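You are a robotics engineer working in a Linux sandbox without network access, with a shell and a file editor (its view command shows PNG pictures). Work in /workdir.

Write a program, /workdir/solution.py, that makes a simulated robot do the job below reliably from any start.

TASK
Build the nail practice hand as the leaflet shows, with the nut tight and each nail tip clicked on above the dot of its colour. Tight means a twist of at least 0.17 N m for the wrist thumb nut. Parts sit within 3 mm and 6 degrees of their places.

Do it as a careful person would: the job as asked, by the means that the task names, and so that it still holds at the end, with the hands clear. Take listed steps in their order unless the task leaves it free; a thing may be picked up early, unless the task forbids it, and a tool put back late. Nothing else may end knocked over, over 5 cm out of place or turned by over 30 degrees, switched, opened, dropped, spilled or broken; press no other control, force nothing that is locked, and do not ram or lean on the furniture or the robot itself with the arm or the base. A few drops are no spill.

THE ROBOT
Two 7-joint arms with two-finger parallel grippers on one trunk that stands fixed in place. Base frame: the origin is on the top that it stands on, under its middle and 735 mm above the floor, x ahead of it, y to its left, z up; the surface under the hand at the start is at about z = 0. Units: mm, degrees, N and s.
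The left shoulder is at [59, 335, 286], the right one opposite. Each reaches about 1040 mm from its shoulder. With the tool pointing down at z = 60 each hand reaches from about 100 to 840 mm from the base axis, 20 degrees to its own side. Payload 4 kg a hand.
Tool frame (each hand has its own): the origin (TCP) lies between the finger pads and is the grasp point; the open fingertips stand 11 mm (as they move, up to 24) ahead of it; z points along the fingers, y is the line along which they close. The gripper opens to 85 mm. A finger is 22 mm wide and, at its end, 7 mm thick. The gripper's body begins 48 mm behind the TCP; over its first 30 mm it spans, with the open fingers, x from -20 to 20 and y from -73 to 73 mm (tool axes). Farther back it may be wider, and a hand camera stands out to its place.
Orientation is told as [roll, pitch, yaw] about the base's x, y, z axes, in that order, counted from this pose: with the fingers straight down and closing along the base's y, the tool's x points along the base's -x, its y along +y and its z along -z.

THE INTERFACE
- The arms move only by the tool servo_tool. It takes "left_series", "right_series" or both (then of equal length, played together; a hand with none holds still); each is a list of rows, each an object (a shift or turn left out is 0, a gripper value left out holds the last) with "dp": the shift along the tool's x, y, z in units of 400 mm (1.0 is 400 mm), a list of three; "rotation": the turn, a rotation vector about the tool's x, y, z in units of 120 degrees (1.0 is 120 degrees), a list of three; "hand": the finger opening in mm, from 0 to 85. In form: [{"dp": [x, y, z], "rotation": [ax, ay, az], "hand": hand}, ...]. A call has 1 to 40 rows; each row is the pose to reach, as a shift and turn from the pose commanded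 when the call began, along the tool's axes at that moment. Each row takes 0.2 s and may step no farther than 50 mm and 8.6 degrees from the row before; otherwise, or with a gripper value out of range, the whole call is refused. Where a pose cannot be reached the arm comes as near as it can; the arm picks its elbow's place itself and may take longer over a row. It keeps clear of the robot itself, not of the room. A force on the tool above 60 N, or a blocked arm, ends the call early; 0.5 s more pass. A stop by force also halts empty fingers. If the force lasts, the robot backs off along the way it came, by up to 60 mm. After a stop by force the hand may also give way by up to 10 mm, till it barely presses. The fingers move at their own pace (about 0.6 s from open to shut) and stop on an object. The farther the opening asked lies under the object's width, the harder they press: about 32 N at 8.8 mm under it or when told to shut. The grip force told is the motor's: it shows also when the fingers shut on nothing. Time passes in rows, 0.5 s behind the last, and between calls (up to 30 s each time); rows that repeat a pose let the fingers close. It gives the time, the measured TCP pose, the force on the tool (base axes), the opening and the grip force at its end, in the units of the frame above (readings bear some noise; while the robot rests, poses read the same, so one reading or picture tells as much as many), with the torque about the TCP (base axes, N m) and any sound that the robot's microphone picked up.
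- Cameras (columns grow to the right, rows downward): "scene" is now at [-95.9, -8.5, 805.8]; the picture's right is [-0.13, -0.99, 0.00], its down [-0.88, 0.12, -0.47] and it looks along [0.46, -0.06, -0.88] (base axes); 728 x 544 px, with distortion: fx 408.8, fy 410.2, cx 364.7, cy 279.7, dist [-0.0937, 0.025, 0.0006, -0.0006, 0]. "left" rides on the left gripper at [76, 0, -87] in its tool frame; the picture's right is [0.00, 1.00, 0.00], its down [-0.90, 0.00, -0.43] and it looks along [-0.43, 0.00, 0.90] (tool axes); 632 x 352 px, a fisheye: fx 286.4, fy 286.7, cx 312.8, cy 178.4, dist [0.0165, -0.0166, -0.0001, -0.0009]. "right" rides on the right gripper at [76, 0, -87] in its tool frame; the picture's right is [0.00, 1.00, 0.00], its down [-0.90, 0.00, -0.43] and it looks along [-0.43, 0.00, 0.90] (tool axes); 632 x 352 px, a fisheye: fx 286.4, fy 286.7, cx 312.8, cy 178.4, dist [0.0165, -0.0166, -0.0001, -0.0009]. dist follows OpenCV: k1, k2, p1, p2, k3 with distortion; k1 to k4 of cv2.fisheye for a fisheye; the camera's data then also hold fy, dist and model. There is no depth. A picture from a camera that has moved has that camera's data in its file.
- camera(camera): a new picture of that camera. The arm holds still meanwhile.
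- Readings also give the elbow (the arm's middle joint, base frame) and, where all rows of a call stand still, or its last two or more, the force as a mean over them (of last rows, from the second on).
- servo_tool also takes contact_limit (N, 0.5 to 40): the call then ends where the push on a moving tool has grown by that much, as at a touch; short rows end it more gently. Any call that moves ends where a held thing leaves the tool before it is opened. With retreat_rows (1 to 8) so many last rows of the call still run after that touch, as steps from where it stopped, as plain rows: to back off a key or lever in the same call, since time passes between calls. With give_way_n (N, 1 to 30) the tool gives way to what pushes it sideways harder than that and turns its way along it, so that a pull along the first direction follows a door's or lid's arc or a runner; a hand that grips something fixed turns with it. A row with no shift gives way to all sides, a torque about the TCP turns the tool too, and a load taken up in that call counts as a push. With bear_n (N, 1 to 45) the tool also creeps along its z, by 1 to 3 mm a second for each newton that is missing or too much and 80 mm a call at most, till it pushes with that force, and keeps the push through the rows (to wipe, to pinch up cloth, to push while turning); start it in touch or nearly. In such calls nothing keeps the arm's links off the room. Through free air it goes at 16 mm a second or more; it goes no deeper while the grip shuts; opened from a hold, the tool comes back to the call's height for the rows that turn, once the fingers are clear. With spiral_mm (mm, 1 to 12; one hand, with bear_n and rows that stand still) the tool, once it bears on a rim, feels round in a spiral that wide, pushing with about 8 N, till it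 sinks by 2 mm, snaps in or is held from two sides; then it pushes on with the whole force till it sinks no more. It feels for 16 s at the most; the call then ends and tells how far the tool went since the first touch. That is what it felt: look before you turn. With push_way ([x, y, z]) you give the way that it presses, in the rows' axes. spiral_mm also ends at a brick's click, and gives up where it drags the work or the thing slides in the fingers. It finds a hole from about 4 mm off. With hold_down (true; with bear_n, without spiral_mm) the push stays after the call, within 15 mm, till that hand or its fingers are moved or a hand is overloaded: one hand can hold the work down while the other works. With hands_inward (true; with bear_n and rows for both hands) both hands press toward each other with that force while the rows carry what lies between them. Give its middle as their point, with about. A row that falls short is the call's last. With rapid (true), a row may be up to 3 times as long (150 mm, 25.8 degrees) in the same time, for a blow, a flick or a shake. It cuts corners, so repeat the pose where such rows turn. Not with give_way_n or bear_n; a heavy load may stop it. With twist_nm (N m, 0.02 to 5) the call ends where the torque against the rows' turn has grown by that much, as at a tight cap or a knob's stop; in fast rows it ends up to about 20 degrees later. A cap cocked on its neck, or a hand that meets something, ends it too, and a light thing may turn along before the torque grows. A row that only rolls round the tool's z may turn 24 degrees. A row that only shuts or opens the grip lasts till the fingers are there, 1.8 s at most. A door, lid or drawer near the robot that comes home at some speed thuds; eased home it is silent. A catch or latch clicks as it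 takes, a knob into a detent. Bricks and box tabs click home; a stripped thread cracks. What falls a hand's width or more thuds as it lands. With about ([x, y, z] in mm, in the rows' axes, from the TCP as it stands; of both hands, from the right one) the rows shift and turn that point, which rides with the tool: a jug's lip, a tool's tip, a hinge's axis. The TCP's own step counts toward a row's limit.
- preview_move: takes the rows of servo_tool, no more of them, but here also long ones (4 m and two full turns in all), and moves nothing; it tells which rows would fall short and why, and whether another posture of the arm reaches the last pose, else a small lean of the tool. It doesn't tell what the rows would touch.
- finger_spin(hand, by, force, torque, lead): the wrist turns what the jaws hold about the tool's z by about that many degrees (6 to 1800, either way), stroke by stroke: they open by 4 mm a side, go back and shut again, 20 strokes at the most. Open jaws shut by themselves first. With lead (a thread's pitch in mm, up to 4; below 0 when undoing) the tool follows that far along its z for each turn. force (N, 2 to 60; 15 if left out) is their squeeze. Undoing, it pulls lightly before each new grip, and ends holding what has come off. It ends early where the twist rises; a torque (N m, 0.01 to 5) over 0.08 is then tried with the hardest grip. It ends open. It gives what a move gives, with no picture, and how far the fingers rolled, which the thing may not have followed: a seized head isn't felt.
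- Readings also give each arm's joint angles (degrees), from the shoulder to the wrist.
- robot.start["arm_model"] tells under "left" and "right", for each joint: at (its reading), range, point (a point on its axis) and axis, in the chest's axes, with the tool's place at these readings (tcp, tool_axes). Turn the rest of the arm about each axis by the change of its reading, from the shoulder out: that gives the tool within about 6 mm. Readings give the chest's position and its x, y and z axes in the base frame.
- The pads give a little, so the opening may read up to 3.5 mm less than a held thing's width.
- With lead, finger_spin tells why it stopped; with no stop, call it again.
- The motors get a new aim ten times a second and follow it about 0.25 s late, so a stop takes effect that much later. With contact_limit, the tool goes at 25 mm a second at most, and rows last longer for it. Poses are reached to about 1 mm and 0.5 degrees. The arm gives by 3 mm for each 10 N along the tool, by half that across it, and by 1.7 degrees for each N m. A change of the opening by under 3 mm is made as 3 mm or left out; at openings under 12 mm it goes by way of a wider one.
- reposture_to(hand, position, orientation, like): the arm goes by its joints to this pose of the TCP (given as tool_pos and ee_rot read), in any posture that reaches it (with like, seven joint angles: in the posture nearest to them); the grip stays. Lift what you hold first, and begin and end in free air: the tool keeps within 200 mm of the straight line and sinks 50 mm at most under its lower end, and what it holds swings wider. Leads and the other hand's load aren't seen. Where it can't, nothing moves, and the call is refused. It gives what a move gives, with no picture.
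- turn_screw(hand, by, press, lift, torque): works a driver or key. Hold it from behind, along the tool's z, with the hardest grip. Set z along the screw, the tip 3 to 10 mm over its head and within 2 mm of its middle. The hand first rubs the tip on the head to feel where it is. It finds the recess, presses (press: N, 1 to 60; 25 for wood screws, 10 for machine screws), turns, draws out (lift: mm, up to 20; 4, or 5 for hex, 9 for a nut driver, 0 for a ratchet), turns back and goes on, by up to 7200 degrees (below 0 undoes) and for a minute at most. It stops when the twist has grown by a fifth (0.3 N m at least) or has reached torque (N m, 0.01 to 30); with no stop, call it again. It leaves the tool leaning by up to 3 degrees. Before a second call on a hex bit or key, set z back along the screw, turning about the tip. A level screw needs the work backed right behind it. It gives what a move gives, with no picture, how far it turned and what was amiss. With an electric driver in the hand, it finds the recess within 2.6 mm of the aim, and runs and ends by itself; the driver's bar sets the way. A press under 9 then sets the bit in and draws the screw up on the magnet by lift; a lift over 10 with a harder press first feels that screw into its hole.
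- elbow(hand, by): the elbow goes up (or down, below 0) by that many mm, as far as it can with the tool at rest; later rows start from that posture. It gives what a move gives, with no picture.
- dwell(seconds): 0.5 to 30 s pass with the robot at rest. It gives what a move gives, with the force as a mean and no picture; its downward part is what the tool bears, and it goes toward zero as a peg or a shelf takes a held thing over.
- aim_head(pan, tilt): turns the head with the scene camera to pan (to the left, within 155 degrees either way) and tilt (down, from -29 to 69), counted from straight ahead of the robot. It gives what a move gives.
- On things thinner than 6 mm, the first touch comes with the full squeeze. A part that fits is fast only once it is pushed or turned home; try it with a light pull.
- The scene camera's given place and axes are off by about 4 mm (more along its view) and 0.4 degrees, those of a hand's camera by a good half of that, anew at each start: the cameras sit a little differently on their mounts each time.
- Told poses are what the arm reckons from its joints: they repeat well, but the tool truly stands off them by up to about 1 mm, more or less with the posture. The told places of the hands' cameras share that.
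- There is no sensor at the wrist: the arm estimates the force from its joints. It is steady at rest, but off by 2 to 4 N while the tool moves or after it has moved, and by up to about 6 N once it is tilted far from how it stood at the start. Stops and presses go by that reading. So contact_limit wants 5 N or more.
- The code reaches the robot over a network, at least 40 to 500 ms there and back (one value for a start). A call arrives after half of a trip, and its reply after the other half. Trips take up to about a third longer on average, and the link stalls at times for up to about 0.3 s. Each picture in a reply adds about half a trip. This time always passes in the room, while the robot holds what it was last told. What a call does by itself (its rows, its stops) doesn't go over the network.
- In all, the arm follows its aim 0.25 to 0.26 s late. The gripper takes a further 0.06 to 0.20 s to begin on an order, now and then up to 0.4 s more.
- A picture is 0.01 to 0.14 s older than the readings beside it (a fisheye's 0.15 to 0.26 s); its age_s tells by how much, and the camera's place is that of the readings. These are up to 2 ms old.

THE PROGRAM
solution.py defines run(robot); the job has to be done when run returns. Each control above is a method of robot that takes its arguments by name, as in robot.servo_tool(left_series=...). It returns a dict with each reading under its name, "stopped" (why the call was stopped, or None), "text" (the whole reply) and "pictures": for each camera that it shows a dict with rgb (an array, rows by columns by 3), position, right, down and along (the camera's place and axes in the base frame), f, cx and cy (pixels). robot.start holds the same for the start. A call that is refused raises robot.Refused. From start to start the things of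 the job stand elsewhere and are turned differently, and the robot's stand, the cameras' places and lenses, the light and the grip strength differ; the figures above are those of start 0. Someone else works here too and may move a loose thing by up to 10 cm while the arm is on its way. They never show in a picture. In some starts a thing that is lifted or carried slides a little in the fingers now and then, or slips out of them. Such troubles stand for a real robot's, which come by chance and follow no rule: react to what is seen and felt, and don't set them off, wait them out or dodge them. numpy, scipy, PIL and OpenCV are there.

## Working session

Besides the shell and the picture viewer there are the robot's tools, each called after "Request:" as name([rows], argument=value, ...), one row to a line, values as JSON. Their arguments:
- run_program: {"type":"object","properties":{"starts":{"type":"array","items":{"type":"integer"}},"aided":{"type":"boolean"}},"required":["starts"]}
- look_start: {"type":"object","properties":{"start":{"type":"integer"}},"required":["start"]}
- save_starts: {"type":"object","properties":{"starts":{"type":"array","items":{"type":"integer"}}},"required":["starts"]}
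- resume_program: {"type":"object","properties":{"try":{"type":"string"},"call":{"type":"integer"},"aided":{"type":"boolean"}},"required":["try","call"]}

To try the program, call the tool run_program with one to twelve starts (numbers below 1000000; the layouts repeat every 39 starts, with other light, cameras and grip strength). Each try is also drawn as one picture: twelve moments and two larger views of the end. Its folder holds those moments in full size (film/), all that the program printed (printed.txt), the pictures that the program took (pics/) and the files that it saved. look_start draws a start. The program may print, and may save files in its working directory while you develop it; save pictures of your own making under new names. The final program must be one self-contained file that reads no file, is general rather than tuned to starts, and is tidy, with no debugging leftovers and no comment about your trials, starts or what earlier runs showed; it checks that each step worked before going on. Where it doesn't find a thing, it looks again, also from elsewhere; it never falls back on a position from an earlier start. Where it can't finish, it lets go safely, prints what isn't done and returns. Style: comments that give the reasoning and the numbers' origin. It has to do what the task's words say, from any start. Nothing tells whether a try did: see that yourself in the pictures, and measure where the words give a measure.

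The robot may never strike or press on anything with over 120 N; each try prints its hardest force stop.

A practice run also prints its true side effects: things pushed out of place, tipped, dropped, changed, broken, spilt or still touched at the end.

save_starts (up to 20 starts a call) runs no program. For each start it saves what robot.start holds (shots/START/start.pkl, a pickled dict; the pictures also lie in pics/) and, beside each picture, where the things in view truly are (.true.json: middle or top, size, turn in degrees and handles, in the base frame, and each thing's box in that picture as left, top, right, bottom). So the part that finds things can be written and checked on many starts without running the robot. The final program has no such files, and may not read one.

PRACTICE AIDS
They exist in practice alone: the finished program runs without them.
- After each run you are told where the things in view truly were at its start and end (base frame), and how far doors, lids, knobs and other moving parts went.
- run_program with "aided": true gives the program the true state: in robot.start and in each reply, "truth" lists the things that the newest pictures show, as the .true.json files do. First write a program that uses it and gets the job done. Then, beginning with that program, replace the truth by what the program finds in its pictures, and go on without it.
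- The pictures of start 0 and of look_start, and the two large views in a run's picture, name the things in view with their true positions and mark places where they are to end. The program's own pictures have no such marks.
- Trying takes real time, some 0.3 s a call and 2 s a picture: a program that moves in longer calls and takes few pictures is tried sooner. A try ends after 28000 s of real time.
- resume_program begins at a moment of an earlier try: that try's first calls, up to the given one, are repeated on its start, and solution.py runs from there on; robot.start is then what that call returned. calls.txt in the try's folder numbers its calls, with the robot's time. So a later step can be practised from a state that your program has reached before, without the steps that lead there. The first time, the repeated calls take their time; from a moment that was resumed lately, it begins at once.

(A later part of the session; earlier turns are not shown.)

View /workdir/tmp/m1.png

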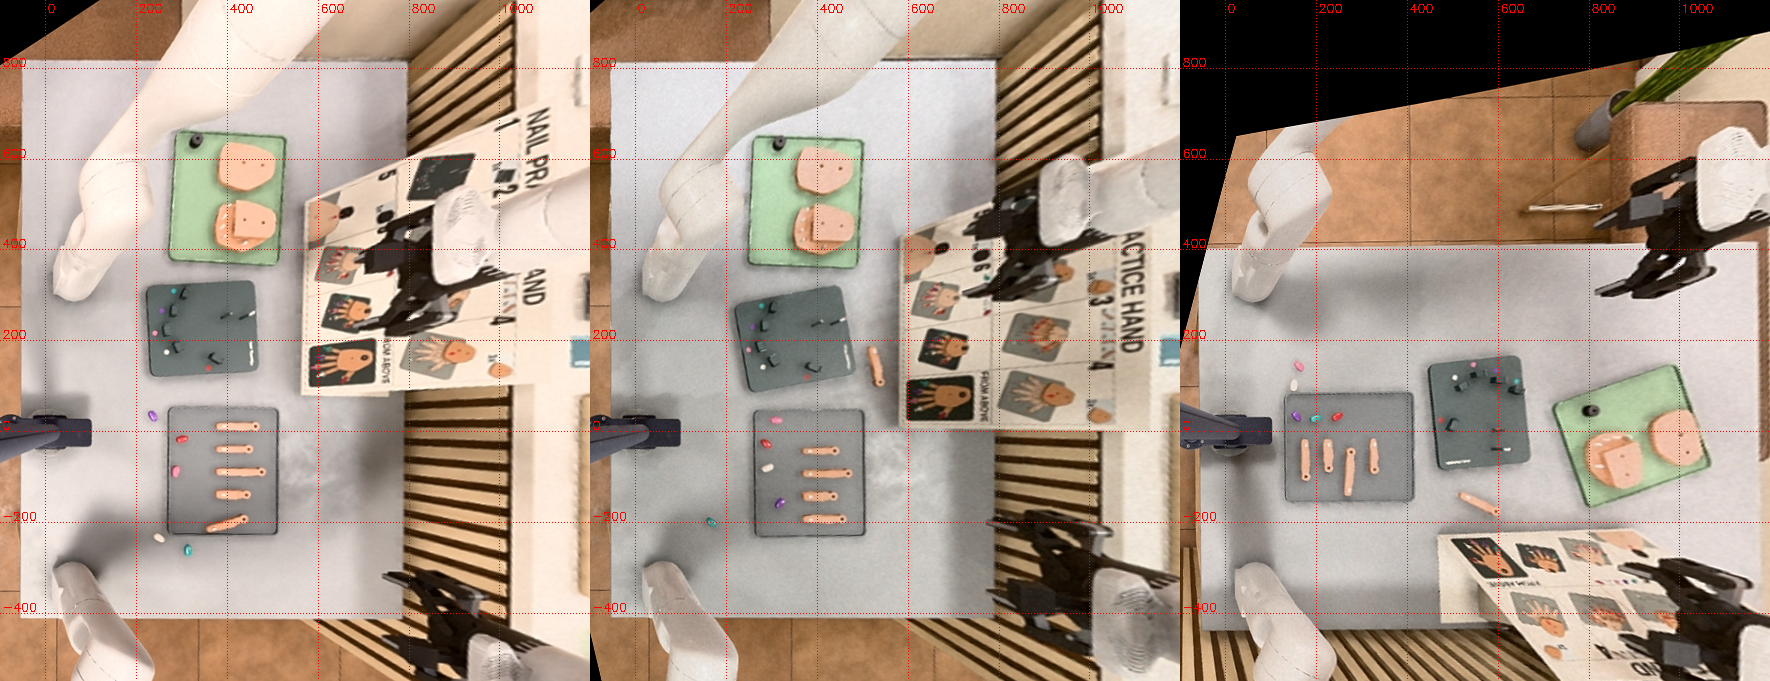

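```bash
cd /workdir; mkdir -p src
cat > src/00_head.py <<'E'
"""Build the nail practice hand."""
import itertools
from dataclasses import dataclass, field

import cv2
import numpy as np
from scipy import ndimage
from scipy.optimize import least_squares
from scipy.spatial.transform import Rotation


class Trouble(Exception):
    """A step did not work; the caller may look again and retry."""


E
cat > src/10_geometry.py <<'E'
# --------------------------------------------------------------------------
# Geometry (mm and degrees throughout)
# --------------------------------------------------------------------------
UP = np.array([0.0, 0.0, 1.0])
FINGERS_DOWN = np.diag([-1.0, 1.0, -1.0])  # tool axes at orientation [0, 0, 0]


def wrap(angle):
    return (angle + 180.0) % 360.0 - 180.0


def toward(angle):
    """Level unit vector."""
    return np.array([np.cos(np.radians(angle)), np.sin(np.radians(angle)), 0.0])


def bearing(v):
    return np.degrees(np.arctan2(v[1], v[0]))


def turn_z(angle):
    c, s = toward(angle)[:2]
    return np.array([[c, -s, 0.0], [s, c, 0.0], [0.0, 0.0, 1.0]])


def turn_y(angle):
    c, s = toward(angle)[:2]
    return np.array([[c, 0.0, s], [0.0, 1.0, 0.0], [-s, 0.0, c]])


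class Pose:
    """A rigid frame: origin p and axes R (as columns)."""

    def __init__(self, p, R):
        self.p, self.R = np.array(p, float), np.array(R, float)

    def __mul__(self, other):
        return Pose(self.p + self.R @ other.p, self.R @ other.R)

    def inverse(self):
        return Pose(-self.R.T @ self.p, self.R.T)

    def out(self, points):
        """Points of this frame, told in the outer frame."""
        return np.asarray(points, float) @ self.R.T + self.p

    def into(self, points):
        return (np.asarray(points, float) - self.p) @ self.R

    def shifted(self, shift):
        return Pose(self.p + shift, self.R)

    def raised(self, height):
        return self.shifted(height * UP)

    def nudged(self, step):
        """Shifted by step[:3] and turned by step[3:] about its own origin, in outer axes."""
        return Pose(self.p + step[:3], Rotation.from_rotvec(step[3:], degrees=True).as_matrix() @ self.R)

    def step_to(self, other):
        return np.r_[other.p - self.p, Rotation.from_matrix(other.R @ self.R.T).as_rotvec(degrees=True)]

    @property
    def yaw(self):
        """Turn about the vertical, read off the y axis: that one stays level in a tool that leans."""
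        return wrap(bearing(self.R[:, 1]) - 90.0)

    @property
    def tilt(self):
        return np.degrees(np.arccos(np.clip(self.R[2, 2], -1, 1)))


def flat(x, y, z, yaw=0.0):
    """Pose of a thing that lies level."""
    return Pose((x, y, z), turn_z(yaw))


def tool_pose(p, heading, lean=0.0):
    """The tool with its camera on the side `heading`, pointing `lean` degrees out to that side.

    The line along which the jaws close always stays level.
    """
    return Pose(p, turn_z(heading + 180.0) @ turn_y(lean) @ FINGERS_DOWN)


def heading_and_lean(tool):
    return wrap(tool.yaw + 180.0), np.degrees(np.arctan2(tool.R[2, 0], -tool.R[2, 2]))


def box_distance(points, low, high):
    """Signed distance from an axis-parallel box, below zero inside."""
    d = np.maximum(np.asarray(low) - points, points - np.asarray(high))
    return np.linalg.norm(np.maximum(d, 0), axis=-1) + np.minimum(d.max(axis=-1), 0)


def post_distance(points, centre, radius, height):
    """Signed distance from an upright cylinder that stands on the table."""
    d = np.stack([np.linalg.norm(points[..., :2] - centre, axis=-1) - radius, points[..., 2] - height], -1)
    return np.linalg.norm(np.maximum(d, 0), axis=-1) + np.minimum(d.max(axis=-1), 0)


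E
cat > src/40_arm.py <<'E'
# --------------------------------------------------------------------------
# The arms: reach, clearance and moves
# --------------------------------------------------------------------------
SIDES = {"left": 1, "right": -1}
SHOULDER = np.array([60.0, 330.0, 285.7])  # the left one; these lengths are those of arm_model
UPPER_ARM, FOREARM, WRIST_TO_TCP = 420.8, 314.3, 309.5
JOINT_RANGE = np.array([175, 126, 175, 145, 175, 117, 175])
# Shoulder to wrist: the elbow's stops allow 243 to 735 mm; the rest is room for corrections.
NEAREST, FARTHEST = 256.0, 724.0
SWIVELS = np.arange(-45.0, 61.0, 7.5)  # of the elbow round the shoulder-wrist line, outward from on top
CAMERA_ON_TOOL = np.array([76.0, 0.0, -87.0])
JAW_WIDTH, JAW_THICK, WIDE_OPEN = 22.0, 7.0, 85.0
SIDE_LIMIT = 790.0  # no part of an arm goes farther sideways: a wall may stand at the table's end


def fingertip_reach(opening):
    """How far the fingertips stand ahead of the TCP (measured by touching the table)."""
    return np.interp(opening, [0, 15, 25, 40, 60, 74, 85], [24.0, 24.0, 23.6, 22.3, 18.5, 14.6, 10.6])


def gripper_balls(opening):
    """Balls (x, y, z, radius) that cover the gripper behind its pads, its cameras and the wrist."""
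    y = opening / 2 + 10
    return np.array([(0, y, -15, 17), (0, -y, -15, 17), (0, 50, -58, 25), (0, -50, -58, 25),
                     (0, 46, -90, 24), (0, -46, -90, 24), (0, 0, -100, 42), (-38, 0, -140, 26),
                     (82, 0, -105, 27), (65, 25, -155, 35), (65, -25, -155, 35),
                     (0, 0, -170, 50), (0, 0, -235, 50), (0, 0, -300, 52)], float)


def shoulder_of(side):
    return SHOULDER * (1, SIDES[side], 1)


def wrist_of(tool):
    return tool.p - WRIST_TO_TCP * tool.R[:, 2]


def best_posture(side, tool):
    """(discomfort, joint angles, elbow) of the easiest posture for a tool pose, or None.

    The links' small sideways offsets are left out, which is good to a degree or two.
    """
    sign, shoulder, wrist = SIDES[side], shoulder_of(side), wrist_of(tool)
    span = np.linalg.norm(wrist - shoulder)
    if not NEAREST <= span <= FARTHEST:
        return None
    axis = (wrist - shoulder) / span
    along = (UPPER_ARM ** 2 - FOREARM ** 2 + span ** 2) / (2 * span)
    top = UP - axis[2] * axis
    top /= np.linalg.norm(top) + 1e-9
    swivel = np.radians(SWIVELS)[:, None]
    elbows = shoulder + along * axis + np.sqrt(UPPER_ARM ** 2 - along ** 2) * (
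        np.cos(swivel) * top + np.sin(swivel) * sign * np.cross(top, axis))
    # Each pair of joints points the next link; the later links are then told in that link's axes.
    links = np.stack([elbows - shoulder, wrist - elbows, np.tile(tool.R[:, 2], (len(elbows), 1)),
                      np.tile(-tool.R[:, 0], (len(elbows), 1))])
    joints = []
    for k in range(3):
        x, y, z = links[..., 0], links[..., 1], links[..., 2]
        swing, bend = np.arctan2(y[k], x[k]), np.arctan2(np.hypot(x[k], y[k]), z[k])
        if k == 2:  # a nearly straight wrist bends the other way rather than swing half round
            other_way = (np.abs(swing) > np.pi / 2) & (bend < np.radians(45))
            swing, bend = np.where(other_way, swing - np.sign(swing) * np.pi, swing), np.where(other_way, -bend, bend)
        x, y = np.cos(swing) * x + np.sin(swing) * y, np.cos(swing) * y - np.sin(swing) * x
        links = np.stack([np.cos(bend) * x - np.sin(bend) * z, y, np.cos(bend) * z + np.sin(bend) * x], -1)
        joints += [swing * (sign if k else -sign), bend]
    joints.append(sign * np.arctan2(links[3, :, 1], links[3, :, 0]))
    joints = np.degrees(joints).T
    room = JOINT_RANGE - np.abs(joints)
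    cost = (np.abs(SWIVELS - 12) / 15 + np.maximum(25 - room[:, [0, 2, 4, 6]], 0).sum(1) / 5
            + np.maximum(10 - room[:, 5], 0) / 2 + np.maximum(15 - np.abs(joints[:, 5]), 0) / 8)
    cost[room[:, [0, 1, 2, 4, 5, 6]].min(1) < 4] = np.inf
    k = np.argmin(cost)
    if np.isinf(cost[k]):
        return None
    return cost[k] + max(span - 690, 0) / 10 + max(290 - span, 0) / 10, joints[k], elbows[k]


class Arm:
    """One arm. Every move is reckoned from the measured pose, so errors don't add up."""

    def __init__(self, cell, side):
        self.cell, self.robot, self.side = cell, cell.robot, side
        self.mount = np.zeros(6)  # the hand camera's true place and turn against the told ones

    def reading(self, name):
        return np.array(self.cell.readings[f"{self.side}_{name}"], float)

    @property
    def pose(self):
        turn = Rotation.from_euler("xyz", self.reading("ee_rot"), degrees=True).as_matrix()
        return Pose(self.reading("tool_pos"), turn @ FINGERS_DOWN)

    @property
    def opening(self):
        return float(self.reading("opening"))

    def discomfort(self, tool, opening=WIDE_OPEN, margin=8.0):
        """How awkward a pose is; infinite where it is out of reach or too near something."""
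        posture = best_posture(self.side, tool)
        if posture is None:
            return np.inf
        cost, _, elbow = posture
        wrist, shoulder = wrist_of(tool), shoulder_of(self.side)
        hand = gripper_balls(opening)
        links = [wrist + (elbow - wrist) * k / 4 for k in (1, 2, 3, 4)]
        links += [elbow + (shoulder - elbow) * k / 5 for k in (1, 2, 3)]
        centres = np.vstack([tool.out(hand[:, :3]), links])
        gaps = self.cell.distance_to_obstacles(centres, self.side) - np.r_[hand[:, 3], [52.0] * len(links)]
        own_base = post_distance(centres[:len(hand)], shoulder[:2], 52.0, shoulder[2] + 50) - hand[:, 3]
        gap = min(gaps.min(), own_base.min())
        return np.inf if gap < margin else cost + max(30 - gap, 0) / 10

    def follow(self, poses, opening=None, **options):
        """Go through the poses, one row each. Gives the reason for a stop, or None."""
        start = self.pose
        rows = []
        for pose in poses:
            step = start.inverse() * pose
            rows.append({"dp": list(step.p / 400.0),
                         "rotation": list(Rotation.from_matrix(step.R).as_rotvec(degrees=True) / 120.0)})
            if opening is not None:
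                rows[-1]["hand"] = float(opening)
        return self.cell.call("servo_tool", **{f"{self.side}_series": rows}, **options)["stopped"]

    def line(self, goal, step=40.0, rest=0, **options):
        """A straight move in rows of at most `step` mm and 7 degrees, then `rest` rows of standing still."""
        start = self.pose
        way = start.step_to(goal)
        count = int(np.clip(np.ceil(max(np.linalg.norm(way[:3]) / step, np.linalg.norm(way[3:]) / 7)), 1, 40 - rest))
        return self.follow([start.nudged(way * (k + 1) / count) for k in range(count)] + [goal] * rest, **options)

    def settle(self, goal, within=0.2):
        """Repeat a small move until the joints tell that the pose is reached."""
        for _ in range(4):
            way = self.pose.step_to(goal)
            if np.linalg.norm(way[:3]) < within and np.linalg.norm(way[3:]) < within:
                return
            self.line(goal, step=15.0, rest=1)

    def set_jaws(self, opening):
        if abs(self.opening - opening) > 1.5:
            self.follow([self.pose] * 3, opening=opening)

    def route(self, goal, opening, carry_height):
        """Rows to the goal that lead up, across and down again, as low as is safe; None if there are none."""
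        start, posture = self.pose, best_posture(self.side, goal)
        if posture is None:
            return None
        shoulder = shoulder_of(self.side)
        (heading0, lean0), (heading1, lean1) = heading_and_lean(start), heading_and_lean(goal)
        wrist0, wrist1 = wrist_of(start) - shoulder, wrist_of(goal) - shoulder
        swing = wrap(bearing(wrist1) - bearing(wrist0))
        # The last joint can't turn right round, so it decides which way the hand turns.
        turn = swing - SIDES[self.side] * (posture[1][6] - self.reading("joint angles")[6])
        turn += wrap(heading1 - heading0 - turn)
        count = int(max(np.linalg.norm(goal.p - start.p) / 30, abs(turn) / 6.5 + abs(lean1 - lean0) / 6.5)) + 1
        radii = np.linalg.norm(wrist0[:2]), np.linalg.norm(wrist1[:2])
        for lift, arc, bulge in itertools.product((0, 20, 40, 60, 90, 130, 190, 260), (False, True), (0, 60, -60, 150)):
            if bulge and not arc:
                continue
            floor = min(start.p[2], goal.p[2]) + lift
            z0, z1 = max(start.p[2], floor), max(goal.p[2], floor)
            across = []
            for s in np.linspace(0, 1, count + 1):
                pose = tool_pose(start.p + s * (goal.p - start.p), heading0 + s * turn, lean0 + s * (lean1 - lean0))
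                if arc:  # the wrist circles round the shoulder, which keeps it within reach
                    radius = radii[0] + s * (radii[1] - radii[0]) + bulge * np.sin(np.pi * s)
                    pose.p = shoulder + radius * toward(bearing(wrist0) + s * swing) + WRIST_TO_TCP * pose.R[:, 2]
                pose.p[2] = z0 + s * (z1 - z0)
                across.append(pose)
            if self.cell.passes_over(across, carry_height) and all(
                    np.isfinite(self.discomfort(pose, opening, margin=5.0)) for pose in across[1:]):
                corners = [start] + across + [goal]
                rows = []
                for a, b in zip(corners, corners[1:]):
                    way = a.step_to(b)
                    parts = int(np.ceil(max(np.linalg.norm(way[:3]) / 40, np.linalg.norm(way[3:]) / 8) - 0.01))
                    rows += [a.nudged(way * (k + 1) / parts) for k in range(parts)]
                return rows
        return None

    def travel(self, goal, opening=None, carry_height=30.0):
        """Go anywhere. `carry_height` is how far the fingertips or a held thing hang under the TCP."""
        rows = self.route(goal, self.opening if opening is None else opening, carry_height)
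        if rows is not None:
            for k in range(0, len(rows), 20):
                stopped = self.follow(rows[k:k + 20], opening=opening)
                if stopped:
                    raise Trouble(f"the {self.side} arm was stopped on its way: {stopped}")
                if np.linalg.norm(self.pose.p - rows[k:k + 20][-1].p) > 8:
                    break
        way = self.pose.step_to(goal)
        cramped = (JOINT_RANGE - np.abs(self.reading("joint angles")))[[0, 2, 4, 5, 6]].min() < 4
        if cramped or np.linalg.norm(way[:3]) > 8 or np.linalg.norm(way[3:]) > 3:
            self.swing_to(goal)
            if opening is not None:
                self.set_jaws(opening)
        elif np.linalg.norm(way[:3]) > 2 or np.linalg.norm(way[3:]) > 1:
            self.line(goal)

    def swing_to(self, goal):
        """Change the posture by the joints, high enough that the tool's dip of 50 mm meets nothing."""
        print("swing", self.side, self.pose.p, goal.p, self.reading("joint angles"))  # DEV
        self.line(self.pose.raised(max(170 - self.pose.p[2], 0)))
        above = goal.raised(max(170 - goal.p[2], 0))
        posture = best_posture(self.side, above) or best_posture(self.side, goal)
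        angles = Rotation.from_matrix(goal.R @ FINGERS_DOWN).as_euler("xyz", degrees=True)
        like = {} if posture is None else {"like": list(posture[1])}
        self.cell.call("reposture_to", hand=self.side, position=list(above.p), orientation=list(angles), **like)
        self.line(goal)
        if np.linalg.norm(self.pose.p - goal.p) > 8:
            raise Trouble(f"the {self.side} arm can't get to {goal.p.round()}")

    def park(self):
        """Fold up high over its own base: out of the other arm's way and of the head's view."""
        outward = 60.0 * SIDES[self.side]
        place = shoulder_of(self.side) + 200 * toward(outward)
        goal = tool_pose((place[0], place[1], 430.0), outward - 90.0 * SIDES[self.side])
        if np.linalg.norm(self.pose.p - goal.p) > 20:
            self.travel(goal)


E
cat > build.sh <<'E'
#!/bin/bash
# ./build.sh file...  -> solution.py
cd /workdir; cat "$@" > solution.py; python3 -m py_compile solution.py && wc -l solution.py
E
chmod +x build.sh
cat > dev/collect.py <<'E'
import pickle,time
class Cell:
    def __init__(s,robot):
        s.robot=robot;s.readings=robot.start;s.T={};s.note(robot.start);s.log=[]
        s.arms={k:Arm(s,k) for k in SIDES}
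    def note(s,r):
        tr=r.get('truth') or []
        for t in tr:
            n=t['name']
            if n=='practice finger':
                c=np.array(t['centre']); ks=[k for k in (n+'0',n+'1') if k in s.T]
                d=[np.linalg.norm(c-s.T[k]['centre']) for k in ks]
                n=ks[int(np.argmin(d))] if len(ks)==2 or (ks and min(d)<3) else n+str(len(ks))
            s.T[n]=t
    def pose(s,n):
        t=s.T[n];return flat(t['centre'][0],t['centre'][1],t['foot_top_z'][0],t['yaw'])
    def call(s,name,**kw):
        r=getattr(s.robot,name)(**kw)
        if 'left_tool_pos' in r: s.readings=r
        return r
    def distance_to_obstacles(s,P,side):
        q=s.pose('practice hand leaflet').into(P)
        leaf=np.maximum(box_distance(q,(-210,-96,-100),(210,100,265)),(-q[:,1]-96+q[:,2]*170/265)*-0.842)
        o=shoulder_of('left' if side=='right' else 'right')
        return np.min([leaf,P[:,2]+8,SIDE_LIMIT-np.abs(P[:,1]),post_distance(P,(0,0),53,62),box_distance(P,(-60,-28,60),(79,28,114)),box_distance(P,(-150,-25,100),(15,25,900)),post_distance(P,o[:2],75,760)],0)
    def passes_over(s,poses,h):
        P=np.array([p.p for p in poses])
        return np.linalg.norm(P[0]-P[-1])<20 or (P[1:-1,2]-h>70).all()
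    def pic(s,cam,tag):
        r=s.robot.camera(camera=cam);s.note(r)
        P=dict(r['pictures'][cam]);P['png']=cv2.imencode('.png',P.pop('rgb'))[1]
        s.log.append(dict(cam=cam,tag=tag,P=P,truth=r['truth'],world=dict(s.T),read={k:v for k,v in s.readings.items() if k not in('text','pictures','truth','arm_model')}))
def viewpose(arm,target,dist,headings,opening,off=20):
    best=(np.inf,None)
    for h in headings:
        for lean in(-15,0,10,20,30,45):
          for ang in(0,15,30,45):
            t=tool_pose((0,0,0),h,lean)
            # ray from the camera to the target: ang out from vertical toward heading, or back
            for sg in((1,) if ang==0 else (1,-1)):
                a=sg*ang; inpic=lean-a  # angle from tool z toward the jaws
                if not 8<=inpic<=30: continue
                ray=np.sin(np.radians(a))*toward(h)-np.cos(np.radians(a))*UP
                t2=t.shifted(target-ray*dist-t.R@CAMERA_ON_TOOL)
                if t2.p[2]<60: continue
                c=arm.discomfort(t2,opening)+ang/5+abs(inpic-off)/10+abs(wrap(h-heading_and_lean(arm.pose)[0]))/200
                if c<best[0]: best=(c,t2)
    return best
def run(robot):
    c=Cell(robot);rng=np.random.default_rng(int(abs(robot.start['left_tool_pos'][0])*10))
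    t0=time.time()
    for a in c.arms.values(): a.park()
    c.pic('scene','scene')
    rest=c.pose('practice hand rest')
    names=[n for n in c.T if any(k in n for k in('piece','nail tip','finger','thumb')) and 'tray' not in n]
    H=range(0,360,30)
    def cost(a,n): return viewpose(a,c.pose(n).p,150,H,85)[0]
    who={n:min(c.arms,key=lambda k:cost(c.arms[k],n)+(1.5 if (k=='left')!=('piece' in n or 'nut' in n) else 0)) for n in names}
    for side,a in c.arms.items():
        def go(target,dist,hs,tag,opening=85):
            k,t=viewpose(a,np.array(target),dist,hs,opening)
            if t is None: k,t=viewpose(a,np.array(target),dist,H,opening)
            if t is None: print('no view',tag);return
            try: a.travel(t,opening)
            except (Trouble,robot.Refused) as e: print('trouble',tag,e);return
            a.follow([a.pose]*1); c.pic(side,tag)
            print(tag,side,np.round(a.pose.step_to(t),1),a.reading('joint angles').round(),best_posture(side,t)[1].round(),a.reading('elbow')[2])
        h0=bearing(rest.p-shoulder_of(side))
        for h in(h0-80,h0+80): go(rest.out((0,-30,14)),230,[h-15,h,h+15],'rest')
        tray='palm parts tray' if side=='left' else 'finger parts tray'
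        mine=[n for n in names if who[n]==side]
        if mine: go(np.mean([c.pose(n).p for n in mine],0),260,H,'survey')
        for n in mine:
            if 'finger' in n and rng.random()<.4: continue
            y=c.pose(n).yaw
            go(c.pose(n).p+[*rng.normal(0,4,2),8],150 if 'nail' not in n else 135,[y+90,y-90],n)
        if side=='right' and rng.random()<2:
            g=tool_pose(a.pose.p+[0,0,30],*heading_and_lean(a.pose));a.line(g)
            for k in range(3):
                g=g.shifted(rng.normal(0,8,3)*[1,1,0]);a.line(g);e=[a.pose.step_to(g)]
                for j in range(3): a.line(g,rest=1);e.append(a.pose.step_to(g))
                a.line(g.raised(-10),step=3);e.append(a.pose.step_to(g.raised(-10)))
                print('settle',' | '.join(' '.join(f'{v:.1f}' for v in x) for x in e))
        a.park()
    print('real',time.time()-t0)
    pickle.dump(c.log,open('log.pkl','wb'))
E
./build.sh src/00* src/10* src/40* dev/collect.py; python3 -c "
exec(open('solution.py').read())
print(best_posture('left',tool_pose([489.1,236.5,241.5],180)),best_posture('right',tool_pose([443.1,-121.3,301.2],180)))
t=tool_pose([700,0,100],-25,50);print(heading_and_lean(t),t.R[:,2],best_posture('left',t))
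"
```

```text
425 solution.py
(np.float64(0.7), array([-19.03447824,  26.76720432, -46.66113826,  92.73114463,
        20.47822464,  69.43411222, 148.14483851]), array([239.1520803 , 391.80762124, 661.40865032])) (np.float64(0.2), array([  3.80574081,  20.84304529, -35.68529002,  85.64435063,
        12.27656153,  77.45606054, 139.6194711 ]), array([ 209.3943338 , -320.06220444,  678.96227012]))
(np.float64(-25.0), np.float64(50.0)) [ 0.69427204 -0.32374437 -0.64278761] (np.float64(0.2), array([ 15.89789807,  50.15352493, -19.6930486 ,  99.16771353,
       -33.96423252, -22.69207187,  41.10481348]), array([370.7179284 , 241.50199348, 555.32031019]))
```

```bash
cd /workdir && ls -la . src dev tmp runs && cat build.sh && cat src/00_head.py src/10_geometry.py
```

```text
.:
total 68
drwxr-xr-x 10 agent agent  4096 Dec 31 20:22 .
drwxr-xr-x 22 root  root   4096 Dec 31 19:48 ..
drwxr-xr-x  2 agent agent  4096 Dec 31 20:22 __pycache__
-rwxr-xr-x  1 agent agent   141 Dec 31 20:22 build.sh
drwxr-xr-x  2 agent agent  4096 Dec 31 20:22 dev
drwxr-xr-x  2 agent agent  4096 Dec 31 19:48 pics
drwxr-xr-x  8 agent agent  4096 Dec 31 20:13 runs
drwxr-xr-x 28 agent agent  4096 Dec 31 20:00 shots
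-rw-r--r--  1 agent agent 20398 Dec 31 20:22 solution.py
drwxr-xr-x  2 agent agent  4096 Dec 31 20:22 src
drwxr-xr-x  3 agent agent  4096 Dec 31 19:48 start0
drwxr-xr-x  2 agent agent  4096 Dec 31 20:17 tmp

dev:
total 68
drwxr-xr-x  2 agent agent 4096 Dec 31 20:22 .
drwxr-xr-x 10 agent agent 4096 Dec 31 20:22 ..
-rw-r--r--  1 agent agent 1808 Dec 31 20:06 ba.py
-rw-r--r--  1 agent agent 1874 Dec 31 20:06 ba2.py
-rw-r--r--  1 agent agent 4838 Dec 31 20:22 collect.py
-rw-r--r--  1 agent agent 2654 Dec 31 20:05 geo.py
-rw-r--r--  1 agent agent  591 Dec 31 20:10 kin.py
-rw-r--r--  1 agent agent 1541 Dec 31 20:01 lib0.py
-rw-r--r--  1 agent agent 1810 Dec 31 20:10 lib1.py
-rw-r--r--  1 agent agent  696 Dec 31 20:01 m1.py
-rw-r--r--  1 agent agent 1349 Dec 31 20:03 m2.py
-rw-r--r--  1 agent agent 2227 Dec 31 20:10 m3.py
-rw-r--r--  1 agent agent 2785 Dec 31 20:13 m4.py
-rw-r--r--  1 agent agent  487 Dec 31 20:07 v1.py
-rw-r--r--  1 agent agent 1126 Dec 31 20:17 v2.py
-rw-r--r--  1 agent agent 1581 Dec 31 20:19 v3.py

runs:
total 32
drwxr-xr-x  8 agent agent 4096 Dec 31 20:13 .
drwxr-xr-x 10 agent agent 4096 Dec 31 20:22 ..
drwxr-xr-x  3 agent agent 4096 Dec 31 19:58 002_start1
drwxr-xr-x  4 agent agent 4096 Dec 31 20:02 004_start1
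drwxr-xr-x  4 agent agent 4096 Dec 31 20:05 005_start1
drwxr-xr-x  4 agent agent 4096 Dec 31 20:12 006_start1
drwxr-xr-x  4 agent agent 4096 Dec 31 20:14 007_start0
drwxr-xr-x  4 agent agent 4096 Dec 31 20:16 007_start1

src:
total 28
drwxr-xr-x  2 agent agent  4096 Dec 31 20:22 .
drwxr-xr-x 10 agent agent  4096 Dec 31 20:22 ..
-rw-r--r--  1 agent agent   335 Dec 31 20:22 00_head.py
-rw-r--r--  1 agent agent  3274 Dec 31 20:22 10_geometry.py
-rw-r--r--  1 agent agent 11951 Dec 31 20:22 40_arm.py

tmp:
total 4232
drwxr-xr-x  2 agent agent    4096 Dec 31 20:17 .
drwxr-xr-x 10 agent agent    4096 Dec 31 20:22 ..
-rw-r--r--  1 agent agent  627829 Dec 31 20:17 a.png
-rw-r--r--  1 agent agent  644903 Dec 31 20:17 b.png
-rw-r--r--  1 agent agent    1208 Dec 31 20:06 calL.npy
-rw-r--r--  1 agent agent 1864211 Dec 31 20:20 m1.png
-rw-r--r--  1 agent agent 1167267 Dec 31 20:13 m2.png
-rw-r--r--  1 agent agent     626 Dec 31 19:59 mont.py
-rw-r--r--  1 agent agent     603 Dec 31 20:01 tab.py
#!/bin/bash
# ./build.sh file...  -> solution.py
cd /workdir; cat "$@" > solution.py; python3 -m py_compile solution.py && wc -l solution.py
"""Build the nail practice hand."""
import itertools
from dataclasses import dataclass, field

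import cv2
import numpy as np
from scipy import ndimage
from scipy.optimize import least_squares
from scipy.spatial.transform import Rotation


class Trouble(Exception):
    """A step did not work; the caller may look again and retry."""


# --------------------------------------------------------------------------
# Geometry (mm and degrees throughout)
# --------------------------------------------------------------------------
UP = np.array([0.0, 0.0, 1.0])
FINGERS_DOWN = np.diag([-1.0, 1.0, -1.0])  # tool axes at orientation [0, 0, 0]


def wrap(angle):
    return (angle + 180.0) % 360.0 - 180.0


def toward(angle):
    """Level unit vector."""
    return np.array([np.cos(np.radians(angle)), np.sin(np.radians(angle)), 0.0])


def bearing(v):
    return np.degrees(np.arctan2(v[1], v[0]))


def turn_z(angle):
    c, s = toward(angle)[:2]
    return np.array([[c, -s, 0.0], [s, c, 0.0], [0.0, 0.0, 1.0]])


def turn_y(angle):
    c, s = toward(angle)[:2]
    return np.array([[c, 0.0, s], [0.0, 1.0, 0.0], [-s, 0.0, c]])


class Pose:
    """A rigid frame: origin p and axes R (as columns)."""

    def __init__(self, p, R):
        self.p, self.R = np.array(p, float), np.array(R, float)

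    def __mul__(self, other):
        return Pose(self.p + self.R @ other.p, self.R @ other.R)

    def inverse(self):
        return Pose(-self.R.T @ self.p, self.R.T)

    def out(self, points):
        """Points of this frame, told in the outer frame."""
        return np.asarray(points, float) @ self.R.T + self.p

    def into(self, points):
        return (np.asarray(points, float) - self.p) @ self.R

    def shifted(self, shift):
        return Pose(self.p + shift, self.R)

    def raised(self, height):
        return self.shifted(height * UP)

    def nudged(self, step):
        """Shifted by step[:3] and turned by step[3:] about its own origin, in outer axes."""
        return Pose(self.p + step[:3], Rotation.from_rotvec(step[3:], degrees=True).as_matrix() @ self.R)

    def step_to(self, other):
        return np.r_[other.p - self.p, Rotation.from_matrix(other.R @ self.R.T).as_rotvec(degrees=True)]

    @property
    def yaw(self):
        """Turn about the vertical, read off the y axis: that one stays level in a tool that leans."""
        return wrap(bearing(self.R[:, 1]) - 90.0)

    @property
    def tilt(self):
        return np.degrees(np.arccos(np.clip(self.R[2, 2], -1, 1)))


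def flat(x, y, z, yaw=0.0):
    """Pose of a thing that lies level."""
    return Pose((x, y, z), turn_z(yaw))


def tool_pose(p, heading, lean=0.0):
    """The tool with its camera on the side `heading`, pointing `lean` degrees out to that side.

    The line along which the jaws close always stays level.
    """
    return Pose(p, turn_z(heading + 180.0) @ turn_y(lean) @ FINGERS_DOWN)


def heading_and_lean(tool):
    return wrap(tool.yaw + 180.0), np.degrees(np.arctan2(tool.R[2, 0], -tool.R[2, 2]))


def box_distance(points, low, high):
    """Signed distance from an axis-parallel box, below zero inside."""
    d = np.maximum(np.asarray(low) - points, points - np.asarray(high))
    return np.linalg.norm(np.maximum(d, 0), axis=-1) + np.minimum(d.max(axis=-1), 0)


def post_distance(points, centre, radius, height):
    """Signed distance from an upright cylinder that stands on the table."""
    d = np.stack([np.linalg.norm(points[..., :2] - centre, axis=-1) - radius, points[..., 2] - height], -1)
    return np.linalg.norm(np.maximum(d, 0), axis=-1) + np.minimum(d.max(axis=-1), 0)
```

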